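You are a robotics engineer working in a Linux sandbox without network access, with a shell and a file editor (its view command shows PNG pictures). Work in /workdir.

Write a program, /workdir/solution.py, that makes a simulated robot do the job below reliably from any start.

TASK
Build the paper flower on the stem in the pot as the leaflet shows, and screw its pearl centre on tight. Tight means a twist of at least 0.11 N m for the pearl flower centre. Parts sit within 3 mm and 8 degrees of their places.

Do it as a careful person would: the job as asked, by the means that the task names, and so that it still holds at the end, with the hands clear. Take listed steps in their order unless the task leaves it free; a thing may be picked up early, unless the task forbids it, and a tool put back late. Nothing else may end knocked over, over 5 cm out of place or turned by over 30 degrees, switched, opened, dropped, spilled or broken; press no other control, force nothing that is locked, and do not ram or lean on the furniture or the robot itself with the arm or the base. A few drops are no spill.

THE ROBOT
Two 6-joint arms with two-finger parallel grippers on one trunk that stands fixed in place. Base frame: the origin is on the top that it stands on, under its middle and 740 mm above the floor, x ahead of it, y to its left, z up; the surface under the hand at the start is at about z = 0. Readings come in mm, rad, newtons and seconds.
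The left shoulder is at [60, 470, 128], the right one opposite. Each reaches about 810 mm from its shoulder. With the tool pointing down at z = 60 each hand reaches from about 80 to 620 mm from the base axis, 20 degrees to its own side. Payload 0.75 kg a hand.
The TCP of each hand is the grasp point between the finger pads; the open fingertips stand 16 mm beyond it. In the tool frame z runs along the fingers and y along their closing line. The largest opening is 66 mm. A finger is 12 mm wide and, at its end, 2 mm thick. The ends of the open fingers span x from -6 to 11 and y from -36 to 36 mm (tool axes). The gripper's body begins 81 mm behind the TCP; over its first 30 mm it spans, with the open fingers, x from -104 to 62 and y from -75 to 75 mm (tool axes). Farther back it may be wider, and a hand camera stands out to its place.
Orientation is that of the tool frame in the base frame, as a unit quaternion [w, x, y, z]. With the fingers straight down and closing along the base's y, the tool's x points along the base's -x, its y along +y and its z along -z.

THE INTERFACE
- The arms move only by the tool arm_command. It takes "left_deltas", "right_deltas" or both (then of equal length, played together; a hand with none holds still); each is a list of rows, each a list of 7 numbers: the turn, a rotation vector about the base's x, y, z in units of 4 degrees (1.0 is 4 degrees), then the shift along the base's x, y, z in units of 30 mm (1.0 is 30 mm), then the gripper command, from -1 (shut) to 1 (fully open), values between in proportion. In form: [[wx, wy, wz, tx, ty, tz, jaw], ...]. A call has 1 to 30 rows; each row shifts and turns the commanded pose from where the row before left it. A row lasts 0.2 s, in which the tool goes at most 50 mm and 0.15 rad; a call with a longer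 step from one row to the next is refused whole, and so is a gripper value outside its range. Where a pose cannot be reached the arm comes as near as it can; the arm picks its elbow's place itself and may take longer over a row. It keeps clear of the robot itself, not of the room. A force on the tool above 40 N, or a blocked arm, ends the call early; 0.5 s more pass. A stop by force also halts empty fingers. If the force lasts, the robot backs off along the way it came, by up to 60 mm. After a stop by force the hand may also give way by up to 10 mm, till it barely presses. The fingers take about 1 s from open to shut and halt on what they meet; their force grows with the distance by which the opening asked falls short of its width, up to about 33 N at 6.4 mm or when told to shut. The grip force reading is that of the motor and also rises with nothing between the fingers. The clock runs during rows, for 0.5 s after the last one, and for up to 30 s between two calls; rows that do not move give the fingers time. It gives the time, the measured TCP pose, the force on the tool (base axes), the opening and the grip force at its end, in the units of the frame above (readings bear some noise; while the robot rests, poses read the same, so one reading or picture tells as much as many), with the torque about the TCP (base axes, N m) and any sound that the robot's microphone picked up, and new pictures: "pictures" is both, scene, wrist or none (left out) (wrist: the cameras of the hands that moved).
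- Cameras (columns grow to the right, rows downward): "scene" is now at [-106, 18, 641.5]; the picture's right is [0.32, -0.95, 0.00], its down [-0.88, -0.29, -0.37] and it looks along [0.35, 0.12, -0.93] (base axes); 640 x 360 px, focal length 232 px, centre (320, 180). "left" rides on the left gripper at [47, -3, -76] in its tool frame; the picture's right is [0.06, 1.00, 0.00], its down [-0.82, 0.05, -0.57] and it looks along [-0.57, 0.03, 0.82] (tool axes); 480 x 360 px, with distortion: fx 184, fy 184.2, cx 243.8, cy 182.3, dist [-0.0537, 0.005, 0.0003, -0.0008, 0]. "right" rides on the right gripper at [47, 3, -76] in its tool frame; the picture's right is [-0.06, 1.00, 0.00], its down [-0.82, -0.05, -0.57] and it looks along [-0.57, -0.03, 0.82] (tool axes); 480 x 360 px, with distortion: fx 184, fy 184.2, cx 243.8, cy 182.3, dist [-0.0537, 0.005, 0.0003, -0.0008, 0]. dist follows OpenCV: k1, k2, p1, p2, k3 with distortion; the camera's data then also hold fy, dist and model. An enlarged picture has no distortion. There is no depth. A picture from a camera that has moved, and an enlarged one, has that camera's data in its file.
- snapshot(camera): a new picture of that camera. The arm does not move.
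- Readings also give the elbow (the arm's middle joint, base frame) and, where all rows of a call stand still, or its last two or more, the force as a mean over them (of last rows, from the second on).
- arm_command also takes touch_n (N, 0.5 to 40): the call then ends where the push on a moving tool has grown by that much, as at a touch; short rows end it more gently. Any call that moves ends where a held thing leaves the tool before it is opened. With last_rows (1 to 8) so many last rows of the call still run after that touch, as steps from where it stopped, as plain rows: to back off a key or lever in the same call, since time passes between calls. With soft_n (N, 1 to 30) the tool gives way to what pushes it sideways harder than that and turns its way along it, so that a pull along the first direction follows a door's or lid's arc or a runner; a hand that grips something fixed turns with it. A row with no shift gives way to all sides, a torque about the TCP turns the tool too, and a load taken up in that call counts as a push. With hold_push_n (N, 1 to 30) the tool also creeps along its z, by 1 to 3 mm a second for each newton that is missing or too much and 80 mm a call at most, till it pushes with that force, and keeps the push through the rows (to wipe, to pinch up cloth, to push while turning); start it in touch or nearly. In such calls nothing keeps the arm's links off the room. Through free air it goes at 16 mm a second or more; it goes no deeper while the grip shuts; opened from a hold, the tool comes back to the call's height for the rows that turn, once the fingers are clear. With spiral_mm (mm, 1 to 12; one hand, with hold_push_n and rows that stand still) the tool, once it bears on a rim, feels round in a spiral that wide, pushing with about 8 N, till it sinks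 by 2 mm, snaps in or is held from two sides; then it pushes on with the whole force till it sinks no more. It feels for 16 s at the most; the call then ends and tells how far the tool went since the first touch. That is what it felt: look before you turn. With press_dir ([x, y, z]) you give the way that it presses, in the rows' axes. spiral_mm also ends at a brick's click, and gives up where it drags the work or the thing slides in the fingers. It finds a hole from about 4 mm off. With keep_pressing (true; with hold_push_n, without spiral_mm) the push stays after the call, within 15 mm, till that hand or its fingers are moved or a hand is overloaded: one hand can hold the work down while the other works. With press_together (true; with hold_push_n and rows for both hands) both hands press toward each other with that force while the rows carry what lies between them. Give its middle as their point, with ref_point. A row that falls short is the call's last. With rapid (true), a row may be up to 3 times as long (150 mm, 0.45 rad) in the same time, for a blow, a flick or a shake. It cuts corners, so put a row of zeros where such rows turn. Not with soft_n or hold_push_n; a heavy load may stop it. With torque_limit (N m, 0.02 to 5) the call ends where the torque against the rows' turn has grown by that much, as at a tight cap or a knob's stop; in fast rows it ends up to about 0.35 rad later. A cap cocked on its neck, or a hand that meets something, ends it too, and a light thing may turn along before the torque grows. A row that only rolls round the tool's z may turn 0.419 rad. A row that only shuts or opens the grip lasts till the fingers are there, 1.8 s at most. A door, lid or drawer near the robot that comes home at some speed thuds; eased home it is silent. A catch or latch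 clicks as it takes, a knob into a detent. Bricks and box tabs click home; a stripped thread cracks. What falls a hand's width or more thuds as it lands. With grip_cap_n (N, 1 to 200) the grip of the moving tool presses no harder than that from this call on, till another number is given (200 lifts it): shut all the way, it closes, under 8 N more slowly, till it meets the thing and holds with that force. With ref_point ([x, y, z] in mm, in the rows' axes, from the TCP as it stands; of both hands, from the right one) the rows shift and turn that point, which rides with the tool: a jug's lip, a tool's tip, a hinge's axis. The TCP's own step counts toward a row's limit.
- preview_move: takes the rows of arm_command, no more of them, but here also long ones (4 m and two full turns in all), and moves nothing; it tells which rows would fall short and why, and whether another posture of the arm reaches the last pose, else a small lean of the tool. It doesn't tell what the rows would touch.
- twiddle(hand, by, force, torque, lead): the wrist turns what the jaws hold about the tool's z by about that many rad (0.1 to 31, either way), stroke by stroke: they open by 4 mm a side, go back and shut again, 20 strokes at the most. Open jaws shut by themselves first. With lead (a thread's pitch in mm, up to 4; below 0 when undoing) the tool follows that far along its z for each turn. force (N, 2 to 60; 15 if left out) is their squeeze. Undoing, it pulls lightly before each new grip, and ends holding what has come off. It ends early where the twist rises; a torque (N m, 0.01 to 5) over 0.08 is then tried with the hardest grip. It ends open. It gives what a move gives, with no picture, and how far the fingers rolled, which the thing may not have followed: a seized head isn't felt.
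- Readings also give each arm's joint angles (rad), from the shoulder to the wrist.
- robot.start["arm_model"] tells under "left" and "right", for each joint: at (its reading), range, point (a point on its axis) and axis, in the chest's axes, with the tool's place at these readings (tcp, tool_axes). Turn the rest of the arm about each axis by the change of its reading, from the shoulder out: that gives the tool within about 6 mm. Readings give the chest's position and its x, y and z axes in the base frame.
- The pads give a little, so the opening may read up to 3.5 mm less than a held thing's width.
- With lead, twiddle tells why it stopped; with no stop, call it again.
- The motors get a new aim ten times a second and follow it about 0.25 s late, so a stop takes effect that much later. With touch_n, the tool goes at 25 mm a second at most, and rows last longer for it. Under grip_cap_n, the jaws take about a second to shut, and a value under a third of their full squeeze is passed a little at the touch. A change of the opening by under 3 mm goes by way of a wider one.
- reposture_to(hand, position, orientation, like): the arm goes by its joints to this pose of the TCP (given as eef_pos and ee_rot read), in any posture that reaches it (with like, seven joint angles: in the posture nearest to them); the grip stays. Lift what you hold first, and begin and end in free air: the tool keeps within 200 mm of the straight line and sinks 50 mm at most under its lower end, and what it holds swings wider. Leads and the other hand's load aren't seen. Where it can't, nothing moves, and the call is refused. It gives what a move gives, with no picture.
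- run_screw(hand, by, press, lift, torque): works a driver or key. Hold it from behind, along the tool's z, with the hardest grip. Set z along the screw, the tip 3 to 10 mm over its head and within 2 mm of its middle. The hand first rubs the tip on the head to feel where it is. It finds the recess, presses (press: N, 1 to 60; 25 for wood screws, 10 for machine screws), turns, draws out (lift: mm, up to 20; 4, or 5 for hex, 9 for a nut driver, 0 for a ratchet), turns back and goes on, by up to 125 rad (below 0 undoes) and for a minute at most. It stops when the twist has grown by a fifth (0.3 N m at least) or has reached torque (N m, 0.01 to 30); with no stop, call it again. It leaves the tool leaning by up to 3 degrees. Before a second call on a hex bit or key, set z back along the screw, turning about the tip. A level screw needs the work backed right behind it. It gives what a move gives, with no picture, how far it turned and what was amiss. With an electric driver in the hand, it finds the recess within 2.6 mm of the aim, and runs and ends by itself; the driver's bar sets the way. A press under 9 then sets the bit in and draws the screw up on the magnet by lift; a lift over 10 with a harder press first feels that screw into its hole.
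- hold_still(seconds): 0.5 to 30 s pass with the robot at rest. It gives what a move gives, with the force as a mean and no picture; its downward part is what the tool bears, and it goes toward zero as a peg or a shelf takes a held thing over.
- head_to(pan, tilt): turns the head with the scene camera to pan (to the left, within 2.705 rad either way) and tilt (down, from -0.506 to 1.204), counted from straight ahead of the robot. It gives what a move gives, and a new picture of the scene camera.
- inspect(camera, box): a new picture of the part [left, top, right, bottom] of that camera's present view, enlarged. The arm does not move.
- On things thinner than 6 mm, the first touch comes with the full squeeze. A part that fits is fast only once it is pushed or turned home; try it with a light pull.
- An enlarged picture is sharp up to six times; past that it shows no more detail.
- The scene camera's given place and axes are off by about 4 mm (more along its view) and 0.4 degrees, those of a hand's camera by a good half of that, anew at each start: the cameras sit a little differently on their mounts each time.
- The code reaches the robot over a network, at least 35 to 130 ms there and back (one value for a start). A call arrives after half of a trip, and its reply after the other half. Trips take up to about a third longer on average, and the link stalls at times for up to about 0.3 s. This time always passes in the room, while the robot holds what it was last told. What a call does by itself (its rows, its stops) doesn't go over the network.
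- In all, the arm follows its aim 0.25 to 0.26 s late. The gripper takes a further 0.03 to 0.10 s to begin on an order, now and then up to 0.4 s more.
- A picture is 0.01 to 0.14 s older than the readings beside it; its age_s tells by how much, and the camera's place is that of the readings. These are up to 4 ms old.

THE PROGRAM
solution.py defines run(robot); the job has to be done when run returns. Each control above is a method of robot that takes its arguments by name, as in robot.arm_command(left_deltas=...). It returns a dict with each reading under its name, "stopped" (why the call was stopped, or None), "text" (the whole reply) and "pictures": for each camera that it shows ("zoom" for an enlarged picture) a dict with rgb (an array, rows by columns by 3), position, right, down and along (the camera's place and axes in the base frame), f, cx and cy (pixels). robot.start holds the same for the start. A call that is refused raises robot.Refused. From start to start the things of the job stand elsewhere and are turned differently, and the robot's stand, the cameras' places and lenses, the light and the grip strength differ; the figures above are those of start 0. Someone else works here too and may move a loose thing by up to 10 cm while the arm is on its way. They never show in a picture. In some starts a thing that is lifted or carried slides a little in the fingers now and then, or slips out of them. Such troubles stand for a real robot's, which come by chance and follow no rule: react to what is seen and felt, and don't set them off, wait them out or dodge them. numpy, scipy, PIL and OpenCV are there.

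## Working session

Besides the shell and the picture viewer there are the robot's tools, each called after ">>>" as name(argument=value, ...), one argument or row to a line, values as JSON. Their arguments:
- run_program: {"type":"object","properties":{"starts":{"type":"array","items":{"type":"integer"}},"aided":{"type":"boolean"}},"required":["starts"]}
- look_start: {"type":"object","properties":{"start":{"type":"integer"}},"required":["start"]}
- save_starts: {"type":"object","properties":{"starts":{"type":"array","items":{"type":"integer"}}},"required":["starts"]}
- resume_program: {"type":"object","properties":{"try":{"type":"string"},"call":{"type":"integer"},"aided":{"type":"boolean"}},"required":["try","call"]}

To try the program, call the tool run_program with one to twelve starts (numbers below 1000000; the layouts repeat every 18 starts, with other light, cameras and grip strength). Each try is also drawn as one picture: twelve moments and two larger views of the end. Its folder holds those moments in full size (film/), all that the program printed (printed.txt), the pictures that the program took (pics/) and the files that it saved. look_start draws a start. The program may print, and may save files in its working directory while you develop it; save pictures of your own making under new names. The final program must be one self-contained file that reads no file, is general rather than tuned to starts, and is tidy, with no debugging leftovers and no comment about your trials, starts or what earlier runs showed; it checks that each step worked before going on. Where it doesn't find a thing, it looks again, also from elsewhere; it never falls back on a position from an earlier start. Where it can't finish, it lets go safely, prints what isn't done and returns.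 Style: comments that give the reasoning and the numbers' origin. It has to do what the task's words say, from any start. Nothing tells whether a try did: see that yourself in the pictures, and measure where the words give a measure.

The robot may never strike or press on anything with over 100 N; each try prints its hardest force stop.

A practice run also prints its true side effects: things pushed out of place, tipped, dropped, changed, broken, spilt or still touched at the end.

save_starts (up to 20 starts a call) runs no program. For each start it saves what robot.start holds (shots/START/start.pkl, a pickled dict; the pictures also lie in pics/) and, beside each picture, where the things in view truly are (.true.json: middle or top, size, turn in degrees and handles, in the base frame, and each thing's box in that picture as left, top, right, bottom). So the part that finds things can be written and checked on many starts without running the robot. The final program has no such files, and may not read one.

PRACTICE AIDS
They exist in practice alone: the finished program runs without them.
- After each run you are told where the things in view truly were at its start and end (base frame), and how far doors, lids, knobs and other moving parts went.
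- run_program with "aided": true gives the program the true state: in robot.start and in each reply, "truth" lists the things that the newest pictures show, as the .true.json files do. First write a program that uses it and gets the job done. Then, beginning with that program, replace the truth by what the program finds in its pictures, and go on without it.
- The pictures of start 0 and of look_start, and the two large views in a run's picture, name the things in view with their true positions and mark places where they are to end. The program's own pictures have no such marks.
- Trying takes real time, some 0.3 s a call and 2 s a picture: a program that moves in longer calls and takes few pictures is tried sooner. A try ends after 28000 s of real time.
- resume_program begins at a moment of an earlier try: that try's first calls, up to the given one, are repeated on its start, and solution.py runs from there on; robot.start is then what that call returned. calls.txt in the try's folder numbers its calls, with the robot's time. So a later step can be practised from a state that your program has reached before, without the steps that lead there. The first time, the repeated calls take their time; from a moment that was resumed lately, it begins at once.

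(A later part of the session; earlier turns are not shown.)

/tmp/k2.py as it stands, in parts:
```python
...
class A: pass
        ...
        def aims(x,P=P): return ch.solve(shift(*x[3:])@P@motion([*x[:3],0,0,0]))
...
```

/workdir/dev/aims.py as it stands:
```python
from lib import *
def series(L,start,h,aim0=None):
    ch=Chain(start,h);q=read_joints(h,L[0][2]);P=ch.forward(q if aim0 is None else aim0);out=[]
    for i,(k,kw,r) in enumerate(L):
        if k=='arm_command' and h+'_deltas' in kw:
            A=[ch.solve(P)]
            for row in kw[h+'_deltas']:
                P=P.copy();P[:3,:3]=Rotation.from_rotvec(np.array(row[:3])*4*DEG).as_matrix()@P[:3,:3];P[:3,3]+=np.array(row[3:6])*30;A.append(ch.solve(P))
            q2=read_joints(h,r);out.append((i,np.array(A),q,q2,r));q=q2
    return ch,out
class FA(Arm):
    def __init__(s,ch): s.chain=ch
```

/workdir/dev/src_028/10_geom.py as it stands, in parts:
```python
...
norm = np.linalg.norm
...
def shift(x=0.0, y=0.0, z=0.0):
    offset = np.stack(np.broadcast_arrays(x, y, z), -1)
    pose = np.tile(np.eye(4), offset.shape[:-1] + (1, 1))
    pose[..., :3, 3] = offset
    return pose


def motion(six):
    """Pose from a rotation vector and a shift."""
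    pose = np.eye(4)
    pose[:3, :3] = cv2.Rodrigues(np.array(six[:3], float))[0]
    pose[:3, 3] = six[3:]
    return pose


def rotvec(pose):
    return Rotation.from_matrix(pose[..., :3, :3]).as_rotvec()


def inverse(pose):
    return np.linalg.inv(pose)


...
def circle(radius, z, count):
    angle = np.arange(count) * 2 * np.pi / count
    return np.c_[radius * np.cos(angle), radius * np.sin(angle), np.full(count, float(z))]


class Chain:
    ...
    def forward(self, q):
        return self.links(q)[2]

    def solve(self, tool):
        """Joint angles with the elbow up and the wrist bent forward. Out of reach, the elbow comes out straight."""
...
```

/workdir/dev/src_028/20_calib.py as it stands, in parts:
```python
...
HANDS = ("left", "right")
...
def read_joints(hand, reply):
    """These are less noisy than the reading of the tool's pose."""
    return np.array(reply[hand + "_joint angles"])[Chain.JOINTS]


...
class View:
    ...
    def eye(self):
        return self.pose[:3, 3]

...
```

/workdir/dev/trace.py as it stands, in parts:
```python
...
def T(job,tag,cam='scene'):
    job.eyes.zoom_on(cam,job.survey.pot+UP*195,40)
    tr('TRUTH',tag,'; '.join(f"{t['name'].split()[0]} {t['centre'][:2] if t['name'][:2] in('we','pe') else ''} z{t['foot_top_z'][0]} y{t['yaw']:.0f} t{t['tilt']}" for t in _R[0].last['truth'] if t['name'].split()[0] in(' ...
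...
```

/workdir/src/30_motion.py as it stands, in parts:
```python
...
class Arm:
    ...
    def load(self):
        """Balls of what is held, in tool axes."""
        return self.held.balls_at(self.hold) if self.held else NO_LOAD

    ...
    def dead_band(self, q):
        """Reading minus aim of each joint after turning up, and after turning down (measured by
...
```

```bash
cd /workdir && cat > /tmp/a.py <<'E'
exec(open('dev/aims.py').read())
def off(P,e): return shift(*e[3:])@P@motion([*e[:3],0,0,0])
def kf(L,start,h,aim0,Q,verbose=False):
    ch,S=series(L,start,h,aim0);fa=FA(ch);e=np.zeros(6);sp=np.r_[[.006]*3,[3]*3];C=np.diag(sp**2);R=[]
    for i,A,q,q2,r in S:
        if r['stopped']: break
        P=ch.forward(A[-1]);a=ch.solve(off(P,e));lo,hi=fa.dead_band(q2);lag=q2-a
        free=r[h+'_gripper_width']>30 or r[h+'_eef_pos'][2]>235
        if not free: continue
        d=q2-q if len(A)<5 else (A[-1]-A[-4])*(abs(q2-q)>.003)
        ex=np.where(d>.003,lo,np.where(d<-.003,hi,np.clip(lag,lo,hi)));inn=lag-ex;use=inn!=0
        H=np.array([ch.solve(off(P,e+s))-a for s in np.diag(sp*1e-3)]).T/(sp*1e-3)*use[:,None]
        K=C@H.T@inverse(H@C@H.T+np.diag(np.array([3,5,5,3,3,3])**2*1e-6));e=e+K@inn;C=C-K@H@C+np.diag((Q*sp)**2)
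        R.append(np.r_[np.where(abs(d)>.003,inn*1e3,np.nan),np.sign(d),q2[2]-ch.crank,len(A)])
        if verbose: print(i,len(A),'bend %.2f'%R[-1][12],inn*1e3,np.sign(d)*(abs(d)>.003),e[:3]*1e3,e[3:])
    return np.array(R)
import warnings;warnings.simplefilter('ignore')
np.set_printoptions(precision=1)
d=pickle.load(open('runs/016_start2/state_7.pkl','rb'));L=load(29)
kf(L,d['start'],'right',d['arms'][1][1],.003,True)
for Q in(0,.003,.01,.03):
  for h,a in(('left',0),('right',1)):
    R=kf(L,d['start'],h,d['arms'][a][1],Q);print(Q,h,np.sqrt(np.nanmean(R[5:,:6]**2,0)),'overshoot',np.nanmean(R[5:,:6]*R[5:,6:12],0))
for s in(1,2,3):
  L=load(f'16.{s}')
  for h in HANDS:
    R=kf(L,L[0][2],h,None,.003);sm=R[:,13]<5;print(s,h,np.sqrt(np.nanmean(R[5:,:6]**2,0)),'overshoot long',np.nanmean((R[:,:6]*R[:,6:12])[~sm],0),'short',np.nanmean((R[:,:6]*R[:,6:12])[sm],0))
E
./py /tmp/a.py
```

```text
6 26 bend 1.29 [ 0.7 -4.6  3.4 -1.1 -4.5 -1.2] [ 1.  1. -1.  1. -1. -1.] [ 2.2  1.1 -1.2] [-0.2 -0.4 -0. ]
8 7 bend 1.33 [-2.2  0.7 -3.9 -6.2  6.7 -1.6] [-1.  1.  1.  1. -1. -1.] [-0.1  2.9 -2. ] [ 0.6 -0.9 -0.2]
9 3 bend 1.33 [ 0.   0.   0.  -7.6  0.   0. ] [ 0.  0.  0. -1.  0.  0.] [-0.7  5.  -2.9] [ 0.9 -1.2 -0.4]
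11 20 bend 0.79 [  0.   -4.8   8.7   1.6 -10.1   4.6] [-0.  1. -1.  1.  1.  1.] [-1.5  4.4 -0. ] [ 0.5 -1.4 -1.6]
12 25 bend 1.74 [15.8 -1.4 -6.9 -9.5  1.6 16.3] [-1. -1.  1. -1. -1.  1.] [ 3.5  4.1 -0.4] [ 1.  -0.3 -0.6]
267 22 bend 0.51 [ 1.5 -7.3 10.2  0.  -5.5 -1.1] [ 1.  1. -1.  0.  1. -1.] [ 2.8  3.1 -0.4] [ 0.5 -0.3 -0.9]
269 5 bend 0.66 [-0.   1.  -3.7  2.   3.8 -3.2] [-1. -1.  1.  1. -1. -1.] [ 2.6  3.5 -1. ] [ 0.6 -0.2 -0.9]
270 3 bend 0.66 [0. 0. 0. 0. 0. 0.] [ 0. -0.  0.  0.  0.  0.] [ 2.6  3.5 -1. ] [ 0.6 -0.2 -0.9]
272 8 bend 0.79 [-1.3 -1.3 -3.   2.9  3.6 -2.6] [ 0. -1.  1. -1. -1.  1.] [ 2.4  3.7 -1.2] [ 0.7 -0.3 -0.9]
273 3 bend 0.79 [0. 0. 0. 0. 0. 0.] [ 0. -0.  0. -0.  0.  0.] [ 2.4  3.7 -1.2] [ 0.7 -0.3 -0.9]
274 17 bend 0.39 [  0.    5.7 -10.6   0.    5.4  -3.2] [-0.  1. -1.  0.  1. -1.] [ 2.1  2.8 -1.7] [ 0.7 -0.1 -0.7]
275 3 bend 0.38 [  0.    0.  -21.6   0.   13.2   0. ] [ 0.  0. -1. -0.  1.  0.] [ 1.7  1.5 -1.9] [ 0.7  0.1 -0.2]
277 3 bend 0.38 [ 0.   1.7  0.  -1.2  1.1  0. ] [ 0.  1. -0.  1. -1.  0.] [ 1.6  1.5 -1.9] [ 0.7  0.1 -0.2]
278 3 bend 0.38 [ 0.   0.  12.4  1.2  0.   0. ] [0. 0. 1. 1. 0. 0.] [ 1.7  1.6 -1.9] [ 0.6  0.  -0.2]
279 3 bend 0.38 [  0.    0.  -15.3  -6.5  10.    0. ] [ 0.  0. -1. -1.  1.  0.] [ 1.1  1.6 -2.1] [ 0.6  0.1 -0.2]
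280 3 bend 0.37 [ 0.   0.  -8.3  1.4  0.   0. ] [ 0.  0. -1.  1.  0.  0.] [ 1.2  1.4 -2.1] [ 0.6  0.2 -0.2]
307 3 bend 0.37 [ 0.   0.  -3.7  1.   3.3  0. ] [ 0. -0.  0.  0. -0.  0.] [ 1.6  1.3 -2.1] [0.7 0.1 0. ]
308 30 bend 0.34 [  0.    7.5 -13.3  -0.3   5.9  -0.5] [-0.  1. -1.  1.  1. -1.] [ 1.4  1.2 -2.2] [ 0.7  0.2 -0. ]
309 3 bend 0.33 [  0.    0.  -13.9   0.   10.4   0. ] [-0.  0. -1.  0.  1.  0.] [ 1.1  0.9 -2.3] [0.7 0.3 0.1]
311 4 bend 0.31 [-0.4  3.6 -6.1  0.   4.8 -1.5] [ 1.  1. -1.  0.  1. -1.] [ 1.   0.8 -2.5] [0.7 0.3 0.1]
312 3 bend 0.28 [  0.    0.  -30.9   0.   17.    0. ] [ 0.  0. -1. -0.  1.  0.] [ 0.7  0.4 -2.7] [0.7 0.4 0.2]
314 4 bend 0.32 [ 0.  -0.4 -4.1 -2.1  1.6  3.1] [ 0. -1.  1.  0. -1.  1.] [ 0.6  0.4 -2.5] [0.7 0.4 0.2]
315 3 bend 0.30 [  0.  -33.3 -16.6   0.   10.8   0. ] [ 0. -1. -1. -0.  1.  0.] [ 0.6  0.1 -2.8] [0.5 0.3 0.6]
317 3 bend 0.31 [ 0.   3.3  6.9 -1.4 -5.7  0. ] [ 0.  1.  1.  1. -1.  0.] [ 0.7  0.3 -2.7] [0.5 0.3 0.5]
318 3 bend 0.30 [  0.    8.7 -16.8  -7.3   7.8   0. ] [ 0.  1. -1. -1.  1.  0.] [ 0.4  0.5 -2.7] [0.6 0.4 0.4]
319 3 bend 0.26 [  0.   17.5 -31.8   0.5  17.4   0. ] [ 0.  1. -1.  1.  1.  0.] [ 0.1  0.4 -2.8] [0.7 0.5 0.3]
320 3 bend 0.23 [  0.    0.  -18.7  -8.4  11.6   0. ] [ 0. -0. -1. -1.  1.  0.] [-0.2  0.6 -3. ] [0.7 0.6 0.3]
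321 3 bend 0.19 [  0.    0.  -13.   -0.5   5.9   0. ] [ 0.  0. -1.  1.  1.  0.] [-0.2  0.5 -3.1] [0.6 0.6 0.4]
322 3 bend 0.16 [ 0.  17.6 -4.8 -9.1  2.   6.4] [ 0.  1. -1. -1.  1.  1.] [-0.4  0.7 -2.7] [0.7 0.7 0.3]
323 3 bend 0.12 [ 0.   5.4  7.5  0.7 -3.5  0. ] [ 0.  1. -1.  1.  1.  0.] [-0.4  0.7 -2.6] [0.7 0.7 0.2]
324 3 bend 0.03 [  0.   -3.3  21.1  -2.3 -16.4  -1.1] [ 0.  1. -1.  0.  1.  0.] [-0.3  0.9 -2.6] [0.8 0.8 0. ]
325 3 bend 0.08 [  0.  -60.8  81.7  -5.6 -38.7 -12.2] [-0. -1.  1. -0. -1. -1.] [ 0.2  1.2 -3.4] [ 1.   0.9 -0.1]
326 3 bend 0.05 [  0.   -4.6  33.2  -3.3 -22.3   1.2] [ 0.  1. -1.  1.  1.  1.] [ 0.4  1.4 -3.2] [ 1.2  1.  -0.3]
327 3 bend 0.02 [ 0.  20.   8.2 -0.1 -2.7  8.3] [ 0.  1. -1.  1.  1.  1.] [ 0.3  1.4 -2.6] [ 1.2  1.  -0.4]
329 3 bend 0.08 [  0.  -63.1  79.7  -8.3 -34.4 -12. ] [ 0. -1.  1. -1. -1. -1.] [ 0.7  1.7 -3.2] [ 1.4  1.1 -0.4]
330 3 bend 0.05 [  0.  -13.3  36.2   0.  -18.5  -1.7] [ 0.  1. -1.  0.  1.  0.] [ 0.9  1.8 -3.2] [ 1.5  1.1 -0.5]
332 30 bend 1.74 [ 3.1 -0.6 -5.3 -3.6  6.4  3.3] [-1. -1.  1. -1.  1.  1.] [ 1.1  1.8 -3.7] [ 1.2  1.3 -0.4]
336 22 bend 0.49 [-1.2 -1.2 -2.7  0.   1.8  1.6] [ 1.  1. -1.  0.  1. -1.] [ 1.2  1.9 -3.5] [ 1.3  1.2 -0.4]
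338 5 bend 0.65 [ 0.  -4.2  1.7  3.   3.4  0.7] [-0. -1.  1.  1. -1. -1.] [ 1.1  1.9 -3.5] [ 1.2  1.2 -0.3]
339 3 bend 0.65 [ 0.   0.   4.9  0.  -0.5  0. ] [ 0. -0.  0.  0.  0.  0.] [ 1.1  1.9 -3.5] [ 1.2  1.2 -0.3]
341 8 bend 0.77 [-1.1 -4.9  3.3  0.   1.   0.2] [ 0. -1.  1. -0. -1. -1.] [ 1.1  1.8 -3.4] [ 1.2  1.2 -0.3]
342 3 bend 0.77 [0.  0.  1.7 0.  0.  0. ] [ 0. -0.  0. -0.  0.  0.] [ 1.1  1.8 -3.4] [ 1.2  1.2 -0.3]
343 17 bend 0.35 [ 0.  -8.  12.2 -0.1 -6.5  3.1] [ 0.  1. -1.  0.  1. -1.] [ 1.2  1.9 -3.3] [ 1.2  1.2 -0.3]
344 3 bend 0.34 [ 0.   0.  -2.3  0.   3.3  0. ] [ 0. -0. -1.  0.  1.  0.] [ 1.2  1.8 -3.3] [ 1.2  1.2 -0.3]
346 4 bend 0.29 [ -1.    5.9 -13.8   2.7   9.8  -1. ] [ 0.  1. -1.  1.  1. -1.] [ 1.1  1.7 -3.3] [ 1.2  1.2 -0.3]
347 3 bend 0.26 [  0.    0.  -16.2   0.   12.3   0. ] [ 0. -0. -1. -0.  1.  0.] [ 1.   1.7 -3.4] [ 1.2  1.2 -0.2]
349 4 bend 0.35 [ 0.  -9.9  9.9  0.  -1.5 -0.8] [-0. -1.  1. -0. -1.  1.] [ 1.   1.6 -3.4] [ 1.2  1.2 -0.2]
350 3 bend 0.34 [  0.  -35.6   1.2   0.    2.9   0. ] [ 0. -1. -1.  0.  1.  0.] [ 1.2  1.6 -3.5] [ 1.1  1.1 -0. ]
352 3 bend 0.34 [ 0.  -3.5  2.4 -4.   0.   0. ] [ 0.  1. -1.  1.  0.  0.] [ 1.1  1.6 -3.6] [ 1.1  1.1 -0. ]
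353 3 bend 0.33 [ 0.   0.   5.3 -2.6 -4.3  0. ] [ 0.  0. -1.  1.  1.  0.] [ 1.1  1.7 -3.5] [ 1.1  1.1 -0.1]
354 3 bend 0.33 [ 0.   0.   9.1 -2.3 -6.3  0. ] [0. 0. 0. 0. 0. 0.] [ 1.2  1.7 -3.5] [ 1.1  1.1 -0.1]
358 3 bend 0.28 [  0.    0.  -25.8   0.   16.8   0. ] [ 0. -0. -1. -0.  1.  0.] [ 1.   1.7 -3.6] [ 1.1  1.1 -0. ]
359 4 bend 0.32 [-0.6  0.   0.7 -1.7  2.7  0. ] [ 0.  0.  1. -1. -1.  0.] [ 1.   1.7 -3.6] [ 1.1  1.1 -0. ]
360 3 bend 0.32 [  0.  -35.7   1.   -6.1   0.2   0. ] [ 0. -1. -1. -1.  1.  0.] [ 1.1  1.7 -3.6] [1.  1.1 0.1]
362 4 bend 0.32 [ 0.   0.1 14.3 -1.1  0.  -0.3] [ 0.  1.  1.  1.  0. -1.] [ 1.1  1.8 -3.7] [1.  1.  0.1]
363 3 bend 0.30 [  0.    0.  -12.1   0.    9.6   0. ] [ 0. -0. -1.  0.  1. -0.] [ 1.   1.7 -3.7] [1.  1.1 0.1]
365 4 bend 0.31 [-1.3  0.9  7.6 -1.1 -0.9  0.2] [ 0.  1.  1.  0. -1. -1.] [ 1.   1.8 -3.6] [1.  1.  0.1]
366 3 bend 0.28 [  0.  -33.6 -14.3   0.   11.2   0. ] [ 0. -1. -1. -0.  1.  0.] [ 1.1  1.7 -3.7] [0.9 1.  0.3]
368 3 bend 0.29 [ 0.   0.   5.  -1.7 -0.9  0. ] [ 0.  0.  1.  1. -1.  0.] [ 1.1  1.7 -3.7] [0.9 1.  0.3]
369 3 bend 0.28 [  0.    3.9 -16.    0.4  10.8   0. ] [ 0.  1. -1.  1.  1.  0.] [ 1.   1.7 -3.7] [1.  1.  0.3]
370 3 bend 0.26 [ 0.   0.  -9.1 -3.   0.   8.8] [ 0.  0. -1. -1.  0.  1.] [ 0.9  1.7 -3.4] [1.  1.  0.3]
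371 3 bend 0.23 [  0.    0.  -11.7   1.2   7.6   0. ] [ 0. -0. -1.  1.  1. -0.] [ 0.9  1.7 -3.5] [1.  1.1 0.3]
372 3 bend 0.20 [  0.    0.  -16.5   0.   10.9   0. ] [ 0.  0. -1. -0.  1. -0.] [ 0.9  1.6 -3.5] [1.  1.1 0.4]
373 3 bend 0.13 [  0.   40.3 -40.2  -0.1  22.1   8.7] [ 0.  1. -1.  1.  1.  1.] [ 0.8  1.5 -3.4] [1.  1.2 0.6]
374 3 bend 0.11 [  0.  -78.1  73.3  -7.5 -34.6 -12.5] [ 0. -1. -1.  0.  0. -1.] [ 0.6  1.6 -3.4] [0.8 1.  0.5]
375 3 bend 0.01 [ 0.  13.8  0.2  0.3  4.5  2.7] [ 0.  1. -1.  1.  1.  1.] [ 0.6  1.6 -3.3] [0.8 1.  0.5]
376 3 bend 0.04 [  0.  -37.6  43.7  -9.1 -13.7  -4.8] [ 0. -1.  1. -1. -1. -1.] [ 0.7  1.8 -3.5] [0.8 1.  0.5]
377 3 bend 0.06 [  0.  -58.1  60.8  -2.8 -21.2   0. ] [ 0. -1.  1.  1.  1.  0.] [ 0.9  1.8 -3.5] [0.8 1.  0.6]
378 3 bend 0.02 [ 0.  15.7  7.2  1.2 -0.1  8.2] [ 0.  1. -1.  1.  1.  1.] [ 0.9  1.8 -3.2] [0.9 1.  0.5]
379 3 bend 0.02 [ 0.   0.   5.2  0.  -0.1  0. ] [ 0.  0. -0.  0.  0.  0.] [ 0.9  1.8 -3.2] [0.9 1.  0.5]
380 3 bend 0.02 [0.  0.  3.2 0.  2.9 0. ] [ 0.  0. -0.  0.  1.  0.] [ 0.9  1.8 -3.3] [0.8 1.  0.5]
381 29 bend 1.74 [-1.9 -2.8 -0.3 -3.7  2.   1.8] [-1. -1.  1. -1.  1.  1.] [ 0.9  1.8 -3.3] [0.8 1.  0.6]
385 22 bend 0.51 [-0.  -6.  11.1  0.  -5.  -4.8] [ 1.  1. -1.  0.  1. -1.] [ 0.8  1.5 -3.5] [0.8 1.  0.5]
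387 5 bend 0.64 [ 0.  -0.4 -5.2  0.  10.1  3.1] [-0. -1.  1.  0. -1. -1.] [ 0.9  1.7 -3.4] [0.8 1.  0.6]
388 3 bend 0.65 [ 0.   0.  23.   0.  -0.8  0. ] [ 0. -0.  1. -0.  0. -0.] [ 0.8  1.6 -3.4] [0.7 1.  0.6]
390 8 bend 0.77 [-1.6 -4.5  5.7  0.  -2.4  2.1] [ 0. -1.  1.  0. -1. -1.] [ 0.8  1.5 -3.3] [0.7 1.  0.6]
391 3 bend 0.77 [0.  0.  0.9 0.  0.  0. ] [ 0. -0.  0. -0.  0.  0.] [ 0.8  1.5 -3.3] [0.7 1.  0.6]
392 17 bend 0.33 [  0.   10.2 -17.5  -0.7   9.5  -0.1] [-0.  1. -1.  0.  1. -1.] [ 0.6  1.5 -3.3] [0.8 1.  0.5]
393 3 bend 0.33 [  0.  -34.2   5.4   0.   -0.6   0. ] [ 0. -1. -1. -0.  1.  0.] [ 0.7  1.5 -3.4] [0.7 1.  0.6]
395 4 bend 0.32 [-1.5 13.9  0.2  0.3  0.6  1.4] [ 0.  1. -1.  1.  1. -1.] [ 0.7  1.5 -3.2] [0.8 1.  0.6]
396 3 bend 0.29 [  0.  -33.5 -19.6   0.   11.4   0. ] [ 0. -1. -1. -0.  1.  0.] [ 0.7  1.4 -3.3] [0.7 1.  0.7]
398 4 bend 0.30 [-1.7  0.7  8.6  2.2  0.6 -1.2] [ 0. -1.  1.  1. -1. -1.] [ 0.7  1.4 -3.3] [0.7 0.9 0.7]
399 3 bend 0.29 [  0.  -34.5   0.1   0.    1.    0. ] [ 0. -1. -1.  0.  1.  0.] [ 0.8  1.4 -3.3] [0.7 0.9 0.8]
401 3 bend 0.30 [ 0.  -8.4 27.3 -8.8 -9.7  0. ] [ 0.  1.  1. -1.  1.  0.] [ 0.9  1.4 -3.3] [0.7 0.9 0.8]
402 3 bend 0.28 [  0.    4.3 -13.2  -0.8  11.1   7.1] [ 0.  1. -1.  1.  1.  1.] [ 0.8  1.5 -3.2] [0.7 0.9 0.8]
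403 3 bend 0.29 [ 0.   3.   8.5  0.  -4.   7.9] [ 0.  1.  1.  0. -1.  1.] [ 0.8  1.5 -3. ] [0.7 0.9 0.8]
404 3 bend 0.28 [ 0.   0.   4.5 -7.7 -0.5 -4.8] [ 0.  0. -1. -1.  1. -1.] [ 0.8  1.5 -3.1] [0.7 0.9 0.8]
405 3 bend 0.27 [  0.  -33.1  -7.4  -4.7   3.1   0. ] [ 0. -1. -1.  0.  1.  0.] [ 0.8  1.6 -3.1] [0.6 0.8 0.8]
406 3 bend 0.24 [  0.    0.  -10.3  -3.7  12.3   0. ] [ 0.  0. -1.  1.  1.  0.] [ 0.7  1.6 -3.1] [0.6 0.9 0.9]
410 3 bend 0.25 [  0.    0.   31.7   0.  -18.5   0. ] [ 0.  0.  1.  0. -1. -0.] [ 0.8  1.6 -3.1] [0.6 0.8 0.8]
411 3 bend 0.24 [ 0.  -2.6  3.4 -6.4 -1.8  0. ] [ 0.  1. -1. -1.  1.  0.] [ 0.8  1.7 -3.1] [0.6 0.8 0.8]
412 3 bend 0.22 [  0.    0.  -10.    3.5   7.9   0. ] [ 0.  0. -1.  1.  1.  0.] [ 0.7  1.6 -3.1] [0.6 0.8 0.8]
413 3 bend 0.19 [  0.  -35.2 -17.7  -4.   12.1   0. ] [ 0. -1. -1. -1.  1.  0.] [ 0.7  1.6 -3.2] [0.6 0.8 0.9]
414 3 bend 0.14 [  0.   17.9 -24.6   1.1  17.1   5.3] [ 0.  1. -1.  1.  1.  1.] [ 0.7  1.6 -3.1] [0.6 0.9 1. ]
415 3 bend 0.07 [  0.   10.6 -30.7   6.4  11.9   3.7] [-0.  1. -1.  1.  1.  1.] [ 0.7  1.5 -3.1] [0.6 0.9 1.1]
416 3 bend 0.01 [ 0.  20.6  1.2 -0.3 -6.8 -0.7] [ 0.  1. -1.  1.  1. -0.] [ 0.7  1.5 -3.1] [0.6 1.  1.1]
417 3 bend 0.01 [ 0.  32.3  1.1 -1.4 -5.6  0. ] [0. 1. 0. 0. 1. 0.] [ 0.7  1.5 -3.1] [0.7 1.  1. ]
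418 3 bend 0.06 [  0.  -59.5  64.7  -3.9 -18.6 -12.9] [ 0. -1.  1.  0.  1. -1.] [ 0.9  1.6 -3.4] [0.7 1.  1. ]
419 3 bend 0.05 [  0.   -1.5  33.2  -4.6 -22.3  -9.7] [ 0.  1. -1.  0.  1.  0.] [ 0.9  1.7 -3.5] [0.8 1.  0.9]
420 3 bend 0.07 [  0.  -57.4  69.8  -0.5 -35.5  -2.5] [ 0. -1.  1.  1. -1.  1.] [ 1.2  1.7 -3.5] [0.8 1.  1. ]
0 left [ 4.6  5.1 11.   4.   6.4  4.8] overshoot [ 1.5 -1.7  6.6  0.5  3.9 -0.1]
0 right [ 1.7 25.1 24.3  4.2 12.4  5.5] overshoot [-0.3 15.5 11.1  2.   4.4  3.3]
0.003 left [ 4.6  5.2 10.9  4.   6.3  4.7] overshoot [ 1.5 -1.8  6.4  0.5  3.8 -0.1]
0.003 right [ 1.6 25.9 24.9  4.2 12.   5.6] overshoot [-0.2 15.5  9.8  2.   3.9  3.3]
0.01 left [ 4.2  5.1 10.7  4.   6.2  4.6] overshoot [ 1.4 -1.8  6.2  0.6  3.7 -0.1]
0.01 right [ 3.3 26.4 25.5  3.9 11.7  5.7] overshoot [ 1.1 15.5  8.6  2.   3.4  3.1]
0.03 left [ 3.9  4.7 10.5  4.   6.2  4.5] overshoot [ 1.2 -1.5  5.8  0.7  3.8 -0.3]
0.03 right [ 6.9 26.2 25.8  4.  11.8  6.1] overshoot [ 3.4 15.8  8.2  2.   3.2  2.6]
1 left [2.9 3.4 5.3 4.4 4.5 5. ] overshoot long [ 1.1  0.7 -0.1 -0.9 -0.8 -0.1] short [nan 6.7 8.5 2.3 3.6 6.3]
1 right [3.4 2.8 5.  4.8 4.5 5.7] overshoot long [ 1.5  0.1 -0.9 -0.4  0.8  1.6] short [ 6.5  nan 15.4  4.8  5.7  8.4]
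2 left [3.3 2.9 6.2 2.7 4.7 4.1] overshoot long [ 1.2 -1.3 -1.  -1.6 -0.6  0.5] short [ 2.7  2.5 13.   2.3  4.6  8. ]
2 right [2.8 4.4 7.  4.1 5.6 5.3] overshoot long [ 0.4  0.5  1.4 -0.6  0.7  0.6] short [ 0.5 -0.4  8.8  6.4  6.8  7.2]
3 left [5.  3.6 5.7 4.6 4.8 5.9] overshoot long [ 1.4  1.3 -0.6 -1.6  0.5  0.9] short [ nan -1.7  9.8  4.9  1.9 10.1]
3 right [4.5 3.8 5.9 4.8 3.6 5.5] overshoot long [ 0.9 -0.3  0.2 -2.5  0.4  2. ] short [nan nan 8.6 6.7 5.9 6.6]
```

```bash
cd /workdir && cat >> dev/aims.py <<'E'
def jac(ch,q):
    P=ch.forward(q);Ps=ch.forward(q+np.eye(6)*1e-4);return np.c_[(Ps-P)[:,:3,3]/1e3,rotvec(Ps@inverse(P))]*1e4
def tau(ch,h,r): return jac(ch,read_joints(h,r))@np.r_[r[h+'_force'],r[h+'_wrist_torque']]
E
cat > /tmp/a.py <<'E'
exec(open('dev/aims.py').read())
L=load(29);d=pickle.load(open('runs/016_start2/state_7.pkl','rb'))
for h,a,rng in(('left',0,[(41,56),(76,90),(177,190)]),):
    ch,S=series(L,d['start'],h,d['arms'][a][1]);fa=FA(ch)
    for i,A,q,q2,r in S:
        if any(a<=i<=b for a,b in rng):
            t=tau(ch,h,r);Pa=ch.forward(A[[0,-1]])
            print('%3d %2d'%(i,len(A)-1),' | '.join('%4.0f %4.0f %3.0f %5.2f'%(*(1e3*np.array([(A[-1]-A[0])[j],(q2-q)[j],(q2-A[-1])[j]])),t[j]) for j in range(6)),'%.2f'%(q2[2]-ch.crank),'%.1f %.0f'%(norm((Pa[1]-Pa[0])[:3,3]),1e3*norm(rotvec(Pa[1]@inverse(Pa[0])))))
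im=np.full((800,1500,3),255,np.uint8)
for n,col in(('16.1',(255,0,0)),('16.2',(0,0,255))):
  L=load(n);h='right';ch,S=series(L,L[0][2],h)
  for i,A,q,q2,r in S:
    t=tau(ch,h,r);lag=(q2-A[-1])*1e3
    for j in range(6): cv2.circle(im,(int(250+500*(j%3)+(lag[j]-(20 if j==1 else 0))*[12,6,8,12,12,12][j]),int(200+400*(j//3)-t[j]*[60,25,40,300,250,800][j])),2,col,-1)
cv2.imwrite('/tmp/m.png',im)
E
./py /tmp/a.py
```

```text
 41  4  -59  -57   2  0.18 |  -59  -35  54 -1.44 |  107  108  -7 -4.04 |    4    3  -2  0.03 |  -75  -75   9 -4.01 |   -9   -9  -0  0.04 0.42 32.6 56
 42  2    2    1   1 -0.12 |   25   -1  28  0.62 |   -9    5   7  0.02 |   -1   -3  -3  0.02 |    5   -2   2 -0.39 |   -0    0  -0 -0.00 0.43 11.7 21
 43  4    1    2   2 -0.07 |  -52  -25  55 -2.23 |  103   86 -10 -5.06 |    1    0  -5 -0.06 |  -72  -63  10 -4.36 |    8    7  -1 -0.01 0.51 3.2 22
 44  2    2    0  -0 -0.08 |   26    0  29  2.37 |  -12  -14 -12  3.39 |   -4    0  -0 -0.07 |    7    9  13  2.41 |   -1    0  -0 -0.01 0.50 11.4 21
 45  2   -0    0  -0  0.02 |    0    0  29 -2.06 |  -14  -12 -10 -2.91 |   -6   -5   1  0.09 |    1    0  11 -2.06 |    0    0  -0  0.03 0.49 5.2 14
 46  2   -0    0  -0  0.41 |    0    0  29  0.87 |  -12    1   3  0.01 |    1    0  -0  0.18 |   15   -2  -6 -0.62 |    0    0  -0  0.00 0.49 3.6 4
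 47  2    0    0  -0  0.55 |    0    0  29  2.76 |    1   -1   1  3.46 |   -0    1   1  0.10 |    8   16   2  2.26 |    0    0  -0 -0.05 0.49 1.8 9
 48  2   -0    0  -0  0.14 |   -0    0  29  0.69 |   -1    0   2  0.27 |    1    0  -0  0.08 |  -10   -2  10  0.00 |   -0    0  -0 -0.01 0.49 2.1 11
 49  2   -0    0  -0 -0.26 |   -0    0  29  3.02 |    0   -4  -2  3.80 |    0    0  -0 -0.04 |   -2    0  12  2.63 |   -0    0  -0  0.03 0.48 0.5 2
 50  2    0    0  -0  0.48 |   25    4   9  0.25 |   -4   -2  -0  1.59 |   -0    0  -0  0.12 |    1   -3   8  1.85 |    0    0  -0 -0.03 0.48 13.0 21
 51  2    0    0  -0  0.10 |    3   12  17 -0.58 |   -2  -10  -8 -0.23 |   -0    0  -0  0.02 |   15   16  10  0.08 |    0    0  -0 -0.04 0.47 3.1 16
 52  2    0    0  -0 -0.50 |   13    7  12  0.27 |    0    0  -8  1.44 |   -0    0  -0 -0.12 |    6    1   5  1.45 |    0    0  -0 -0.01 0.47 7.5 19
 53  2    0    0  -0 -0.32 |    7    7  12 -0.57 |    0    3  -5  0.14 |   -0   -1  -1 -0.16 |    7    9   6  0.54 |    0    0  -0 -0.02 0.47 4.4 14
 54  2    0    0  -0  0.17 |    8    9  13  1.67 |   -7   -5  -3  3.39 |   -1    1   1  0.02 |   -8   -2  12  3.07 |   -0    0  -0  0.01 0.47 3.4 7
 55  2    0    0  -0 -0.03 |    8    3   8  0.56 |   -5   -5  -3  3.48 |    1    0  -0  0.08 |    2    0  11  3.75 |   -0    0  -0  0.01 0.46 3.2 5
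 56  2    0    0  -0  0.48 |    3    9  14  0.95 |   -5  -16 -14  3.52 |   -0    0  -0  0.27 |   14   18  15  3.52 |    0    2   2 -0.00 0.45 2.0 12
 76  7   -6   -4   3  0.22 |  -32  -14  45 -1.27 |   96   93   0 -4.67 |   16   12  -6  0.17 |  -79  -77   5 -3.43 |  -31  -30   1 -0.01 0.86 11.9 26
 77  2    4    0  -0 -0.16 |   18    0  27  1.68 |   -4    3   7  2.20 |   -5   -4  -5 -0.13 |    2   -2   1  1.03 |    1    0  -0 -0.05 0.86 9.6 18
 78 11  169  168  -1 -1.39 |  219  197   5  2.82 | -344 -337  14  4.74 | -466 -452  10  0.35 |  343  341  -1  3.73 | 1192 1184  -8 -0.01 0.52 11.3 1051
 79  2   -1    0  -1 -0.28 |  -23    2  30  1.11 |    9   -5  -1  0.89 |    8   -1   1  0.08 |   -3    1   3  0.26 |   -7    0  -1 -0.01 0.52 9.9 18
 81  2   -0    0  -1  0.88 |    2    0  28 -1.24 |   -5    0   4 -2.50 |  -11   -6   5 -0.01 |    1    4   6 -2.06 |   -0    0  -1  0.03 0.52 2.4 11
 82  2   -0    0  -1 -1.13 |    0    0  28  2.19 |    0   -2   2  3.09 |   -2    0   7  0.25 |   -3    0   9  2.24 |    0    0  -1  0.01 0.51 0.7 4
 83  2   -0    0  -1  1.29 |    0    0  28 -1.59 |   -2  -10  -6 -2.85 |   -2   -3   6  0.06 |   -2   -2   9 -2.31 |    0   -2  -3 -0.02 0.50 1.1 4
 84  2    0    0  -1 -0.66 |    0    0  28  2.77 |  -10    0   4  3.14 |    5    3   5  0.29 |   13    7   3  1.91 |   -2    0  -1  0.01 0.50 2.8 6
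 85  2   -0    0  -1 -1.14 |    0    0  28  2.67 |    0   -9  -5  3.61 |   -2   -5   2  0.33 |   -4    4  12  2.56 |    0    0  -1  0.05 0.50 0.9 5
 86  2    0    2   1 -0.39 |    0    0  28  1.74 |   -9    0   4  1.91 |    6    4  -0  0.16 |   -0   -6   6  1.22 |   -0   -2  -3  0.05 0.50 3.0 11
 87  2    2    0  -1 -1.74 |    0   -2  26  3.07 |    0    0   4  3.48 |  -10   -2   8  0.15 |   13    9   2  2.17 |   -2   -1  -2  0.01 0.50 2.6 16
 88  2   -0    0  -1 -0.72 |   -2    0  28  0.67 |    0  -14 -10  1.35 |   -4   -5   7  0.06 |   -7    5  14  1.24 |   -1   -2  -3  0.05 0.48 2.2 10
 89  2    0    5   4  1.85 |    0   -8  20 -5.30 |    0    2  -8 -4.86 |    0   -2   5 -0.24 |    0   -5   9 -2.43 |    0   -4  -7 -0.05 0.48 0.0 0
 90  2    5    3   2 -0.49 |   -8    0  28  1.40 |  -12    0   4  1.92 |    4    0   2  0.19 |    7    4   6  1.40 |   -6    0  -1  0.02 0.48 8.6 15
177  2    2    0  -0 -1.15 |   21    0  28  4.34 |  -23    0   4  4.57 |   -2    0   2  0.29 |   12    0   3  2.31 |    2    0  -2  0.05 0.59 5.5 10
178  2    0    0  -0 -0.84 |    0    0  28  2.57 |    0   -9  -5  3.55 |    0    0   2  0.26 |    0    8  11  2.33 |    0   -2  -4 -0.02 0.58 0.0 0
179  2   -0    0  -0 -1.09 |   25    3   6  1.27 |   -9    0   4  3.39 |    0    2   4  0.10 |    1   -5   6  2.99 |   -2    0  -2  0.01 0.58 11.4 17
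180  2    0    0  -0 -0.42 |  -22    0  28  1.92 |    0   -5  -1  3.01 |   -4   -2   5  0.42 |   11   14   9  2.12 |   -0   -5  -7  0.03 0.57 12.7 13
181  2    0    1   1 -0.69 |    0    0  28  1.90 |   -5   -6  -2  2.81 |    4    0   2  0.27 |   -4   -3  10  1.95 |    0    1  -6  0.00 0.57 2.3 10
182  2    1    0  -0  0.36 |   -0    0  28 -0.18 |   -6   -3   1 -1.28 |   -6    0   8  0.02 |    1   -2   6 -1.19 |   -4    0  -2 -0.02 0.57 2.5 8
183  2    0    0  -0 -0.83 |    0    0  28  2.78 |   -3  -14 -10  3.79 |   -3   -5   6  0.34 |   12   17  12  2.54 |   -0   -7  -9  0.04 0.55 2.1 10
184  2    0    0  -0 -0.24 |    0    0  28  1.31 |  -14   -7  -3  1.44 |    8    7   4  0.09 |   -2    0  13  1.00 |    0    0  -9 -0.02 0.54 5.1 18
185  2   -0    0  -0 -0.71 |    0    0  28  2.71 |   -7   -9  -5  3.60 |   -5    0   9  0.40 |    2   -1  11  2.42 |    0    2  -7  0.02 0.54 2.8 7
186  2    0    0  -0  0.10 |    0    0  28  2.40 |   -9   -3   1  3.02 |   -4  -12   1  0.47 |   15   12   8  2.00 |   -0    0  -7 -0.01 0.53 3.3 8
187  2    0    0  -0 -0.60 |    0    0  28  0.99 |   -3   -5  -1  1.26 |    8    2  -5 -0.07 |   -2    0   9  0.89 |   -0    0  -7 -0.06 0.53 1.8 9
188  2    0    2   2 -0.13 |    0   -3  25  0.49 |    0   -4  -5  0.77 |    0    1  -4 -0.02 |    0    0   9  0.63 |    0    0  -7 -0.05 0.52 0.0 0
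189  2    2    0  -0 -1.10 |   -3    0  28  2.53 |   -9  -12  -8  3.70 |   -6    0   2  0.09 |    6    9  12  2.70 |   -5   -2  -4 -0.01 0.51 4.9 9
190  2    0    0  -0 -0.40 |    0    0  28  1.57 |    0    0  -8  2.59 |    0    0   2  0.29 |    0    1  13  2.07 |    0    0  -4  0.04 0.51 0.0 0
```

View /tmp/m.png

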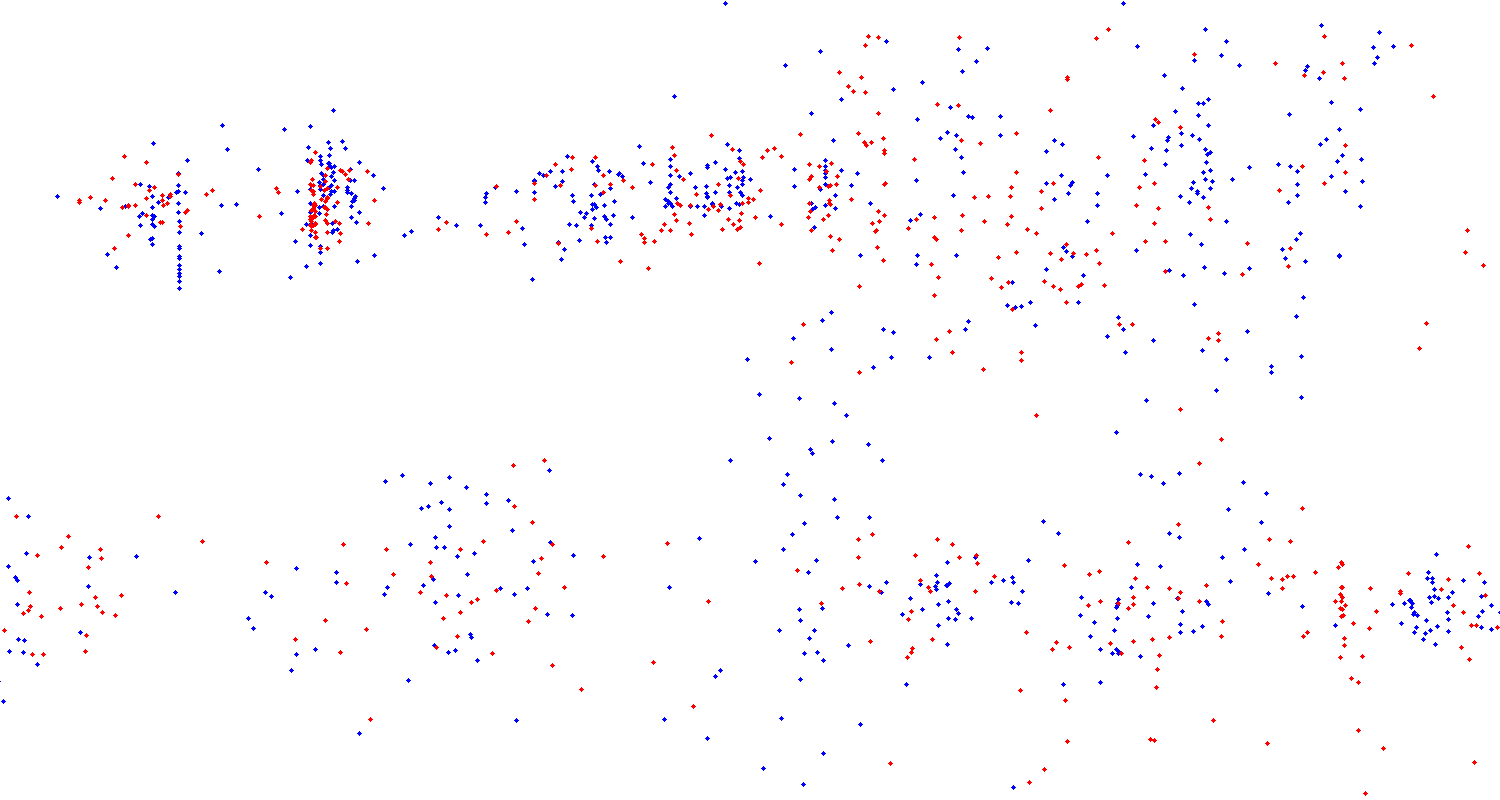

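```bash
cd /workdir && cat > /tmp/a.py <<'E'
exec(open('dev/aims.py').read())
L=load(29);d=pickle.load(open('runs/016_start2/state_7.pkl','rb'))
h='left';ch,S=series(L,d['start'],h,d['arms'][0][1])
for i,A,q,q2,r in S:
    if 41<=i<=50 or 76<=i<=84 or 140<=i<=158:
        R=ch.forward(q2)[:3,:3];print(i,np.round((q2-q)*1e3).astype(int),'F',np.array(r[h+'_force']),'M',np.array(r[h+'_wrist_torque']),'tool',R.T@r[h+'_force'],R.T@r[h+'_wrist_torque'],'tau',tau(ch,h,r))
E
./py /tmp/a.py
```

```text
41 [-57 -35 108   3 -75  -9] F [ 11.5 -16.3   6.7] M [0.18 0.08 0.05] tool [-20.94  -2.06  -0.49] [-0.07  0.19 -0.04] tau [ 0.18 -1.44 -4.04  0.03 -4.01  0.04]
42 [ 1 -1  5 -3 -2  0] F [ 1.4 -1.5 -0.8] M [-0.08  0.02 -0.02] tool [-1.73  0.11  1.36] [ 0.07 -0.05  0.  ] tau [-0.12  0.62  0.02  0.02 -0.39 -0.  ]
43 [  2 -25  86   0 -63   7] F [ 13.  -17.5   8.1] M [0.25 0.13 0.  ] tool [-23.15  -1.84  -1.28] [-0.06  0.27  0.01] tau [-0.07 -2.23 -5.06 -0.06 -4.36 -0.01]
44 [  0   0 -14   0   9   0] F [-6.8  9.5 -6.6] M [-0.14 -0.16  0.  ] tool [13.07  1.25  2.78] [-0.03 -0.21  0.01] tau [-0.08  2.37  3.39 -0.07  2.41 -0.01]
45 [  0   0 -12  -5   0   0] F [ 6.  -8.2  5.9] M [0.14 0.21 0.  ] tool [-11.45  -0.98  -2.43] [ 0.06  0.24 -0.03] tau [ 0.02 -2.06 -2.91  0.09 -2.06  0.03]
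46 [ 0  0  1  0 -2  0] F [ 0.9 -2.4 -1.5] M [-0.22 -0.12 -0.01] tool [-1.81 -0.86  2.2 ] [ 0.06 -0.24 -0.  ] tau [ 0.41  0.87  0.01  0.18 -0.62  0.  ]
47 [ 0  0 -1  1 16  0] F [-7.2  8.2 -7.3] M [-0.14 -0.23 -0.02] tool [12.59  0.1   3.71] [-0.07 -0.26  0.05] tau [ 0.55  2.76  3.46  0.1   2.26 -0.05]
48 [ 0  0  0  0 -2  0] F [ 0.7 -1.3 -0.5] M [ 0.18  0.18 -0.02] tool [-1.22 -0.31  0.92] [0.02 0.25 0.01] tau [ 0.14  0.69  0.27  0.08  0.   -0.01]
49 [ 0  0 -4  0  0  0] F [-6.4  9.4 -7.4] M [-0.02  0.05  0.02] tool [13.    1.5   3.59] [ 0.04  0.02 -0.03] tau [-0.26  3.02  3.8  -0.04  2.63  0.03]
50 [ 0  4 -2  0 -3  0] F [-5.2  5.7 -1.3] M [ 0.28  0.15 -0.02] tool [ 7.74 -0.16 -1.11] [-0.06  0.31  0.03] tau [ 0.48  0.25  1.59  0.12  1.85 -0.03]
76 [ -4 -14  93  12 -77 -30] F [ 10.4 -14.7   5.5] M [ 0.25  0.14 -0.01] tool [-18.64   0.46   2.62] [-0.02  0.29  0.01] tau [ 0.22 -1.27 -4.67  0.17 -3.43 -0.01]
77 [ 0  0  3 -4 -2  0] F [-2.9  4.5 -4.3] M [-0.24 -0.17 -0.04] tool [6.67 0.19 1.63] [ 0.01 -0.29  0.05] tau [-0.16  1.68  2.2  -0.13  1.03 -0.05]
78 [ 168  197 -337 -452  341 1184] F [-8.6 16.5 -8.3] M [-0.24 -0.06 -0.12] tool [10.29 17.21  3.62] [ 0.27 -0.04  0.01] tau [-1.39  2.82  4.74  0.35  3.73 -0.01]
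79 [ 0  2 -5 -1  1  0] F [-0.5  1.8 -2.6] M [-0.16 -0.11 -0.09] tool [1.45 1.92 2.11] [ 0.19 -0.1   0.01] tau [-0.28  1.11  0.89  0.08  0.26 -0.01]
81 [ 0  0  0 -6  4  0] F [ 5.  -9.9  4.4] M [0.18 0.22 0.12] tool [ -5.78 -10.29  -1.74] [-0.23  0.21 -0.03] tau [ 0.88 -1.24 -2.5  -0.01 -2.06  0.03]
82 [ 0  0 -2  0  0  0] F [-4.6 10.  -5.9] M [-0.19  0.02 -0.08] tool [ 6.06 10.43  3.24] [ 0.2   0.03 -0.01] tau [-1.13  2.19  3.09  0.25  2.24  0.01]
83 [  0   0 -10  -3  -2  -2] F [  5.  -10.9   5.2] M [0.16 0.22 0.05] tool [ -6.06 -11.36  -2.28] [-0.18  0.21  0.02] tau [ 1.29 -1.59 -2.85  0.06 -2.31 -0.02]
84 [0 0 0 3 7 0] F [-4.5  8.4 -6.9] M [-0.18 -0.18 -0.07] tool [6.49 8.89 4.16] [ 0.2  -0.17 -0.01] tau [-0.66  2.77  3.14  0.29  1.91  0.01]
140 [ 0  0  2 -7 -2 -2] F [  6.6 -12.7   4.8] M [0.19 0.19 0.07] tool [ -8.75 -12.29  -0.67] [-0.19  0.2   0.01] tau [ 1.15 -1.23 -3.3  -0.04 -2.74 -0.01]
141 [0 0 0 0 0 0] F [ 0.9 -1.6 -0.3] M [ 0.02  0.08 -0.01] tool [-0.77 -1.52  0.76] [-0.01  0.08  0.01] tau [ 0.13  0.38 -0.08  0.1  -0.28 -0.01]
142 [ 0  0  2  1 -4  0] F [ 5.5 -8.3  4.4] M [0.22 0.06 0.03] tool [-7.34 -7.97 -1.04] [-0.21  0.08  0.06] tau [ 0.22 -1.42 -2.63 -0.4  -1.92 -0.06]
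143 [ 0  0 -4  6 11  0] F [-2.7  4.4 -3.8] M [-0.09 -0.11 -0.02] tool [4.31 4.29 2.01] [ 0.08 -0.12 -0.01] tau [-0.21  1.57  1.87  0.19  1.06  0.01]
144 [ 0 -1  0  0 -4  2] F [ 0.7 -1.2 -0.7] M [0.12 0.2  0.04] tool [-0.39 -1.12  1.01] [-0.11  0.21  0.  ] tau [ 0.04  0.72  0.26  0.17 -0.02 -0.  ]
145 [0 0 0 0 0 0] F [-4.4  5.7 -4. ] M [-0.1   0.03 -0.02] tool [5.99 5.49 1.35] [ 0.1   0.02 -0.03] tau [0.14 1.57 2.25 0.47 1.5  0.03]
146 [  0   0  -2 -14   0   0] F [-1.   1.4 -1.2] M [0.08 0.2  0.08] tool [1.5  1.36 0.55] [-0.1   0.2  -0.05] tau [-0.09  0.69  0.81  0.22  0.58  0.05]
147 [  0   0   6   7 -12   0] F [ 0.4  0.1 -1.8] M [-0.07 -0.1  -0.06] tool [0.44 0.2  1.78] [ 0.08 -0.1   0.03] tau [-0.16  0.92  0.51  0.01 -0.05 -0.03]
148 [0 0 0 1 0 0] F [ 0.9 -0.6  0.3] M [-0.11 -0.15  0.  ] tool [-0.97 -0.54  0.17] [ 0.09 -0.16 -0.04] tau [-0.21 -0.26 -0.4  -0.18 -0.36  0.04]
149 [ -20  -58   97   51  -96 -155] F [ 10.4 -16.9   7.5] M [0.25 0.   0.14] tool [-15.7  -14.26  -0.01] [-0.28  0.05 -0.02] tau [ 0.74 -2.31 -5.35 -0.54 -3.97  0.02]
150 [ -33  -51   86   89  -94 -229] F [  9.5 -15.5   7.4] M [0.27 0.03 0.11] tool [-16.76 -10.21   0.39] [-0.26  0.14 -0.  ] tau [ 0.73 -2.39 -5.33 -0.34 -3.65  0.  ]
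151 [ -36  -34   56  107  -68 -255] F [  9.8 -16.6   6.1] M [0.32 0.   0.05] tool [-18.6   -7.44   2.73] [-0.25  0.19  0.06] tau [ 1.02 -1.55 -5.16 -0.07 -3.73 -0.06]
152 [ -42  -13   21  122  -25 -274] F [ 5.7 -8.3  0.2] M [-0.06 -0.35  0.01] tool [-9.03 -1.03  4.33] [-0.2  -0.27  0.1 ] tau [ 0.17  0.5  -1.96 -0.18 -2.07 -0.1 ]
153 [ -40   14  -25  120   28 -270] F [-6.6  6.4 -0.4] M [-0.06 -0.31  0.07] tool [ 8.07 -2.77 -3.45] [-0.25 -0.2   0.05] tau [ 0.79 -0.81  1.36  0.01  1.44 -0.05]
154 [ -39   33  -54  107   67 -254] F [-9.9  8.4  0. ] M [-0.23 -0.28  0.11] tool [ 9.84 -7.15 -4.55] [-0.23 -0.3   0.  ] tau [ 1.57 -1.48  1.6   0.34  2.02 -0.  ]
155 [ -31   53  -84   87   94 -226] F [-11.   10.8  -0.6] M [-0.15 -0.41  0.14] tool [ 10.86 -10.09  -4.26] [-0.41 -0.19  0.06] tau [ 1.23 -1.38  2.03 -0.    2.55 -0.06]
156 [ -26   78 -134   70  131 -206] F [-11.9  10.4  -0.3] M [-0.18 -0.4   0.13] tool [  8.15 -13.17  -3.15] [-0.43 -0.13  0.08] tau [ 1.78 -1.6   1.68  0.24  2.65 -0.08]
157 [ -14   91 -164   38  136 -124] F [-12.1   9.8   0.4] M [-0.12 -0.26  0.12] tool [  5.36 -14.42  -2.43] [-0.31 -0.05  0.02] tau [ 2.08 -1.84  1.22  0.51  2.72 -0.02]
158 [ 0  4 -9 -3 12 -2] F [-16.1  14.3  -9.5] M [-0.33 -0.24  0.12] tool [ 12.63 -19.12   5.36] [-0.34 -0.25  0.05] tau [ 2.36  3.08  4.9  -0.06  4.15 -0.05]
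```

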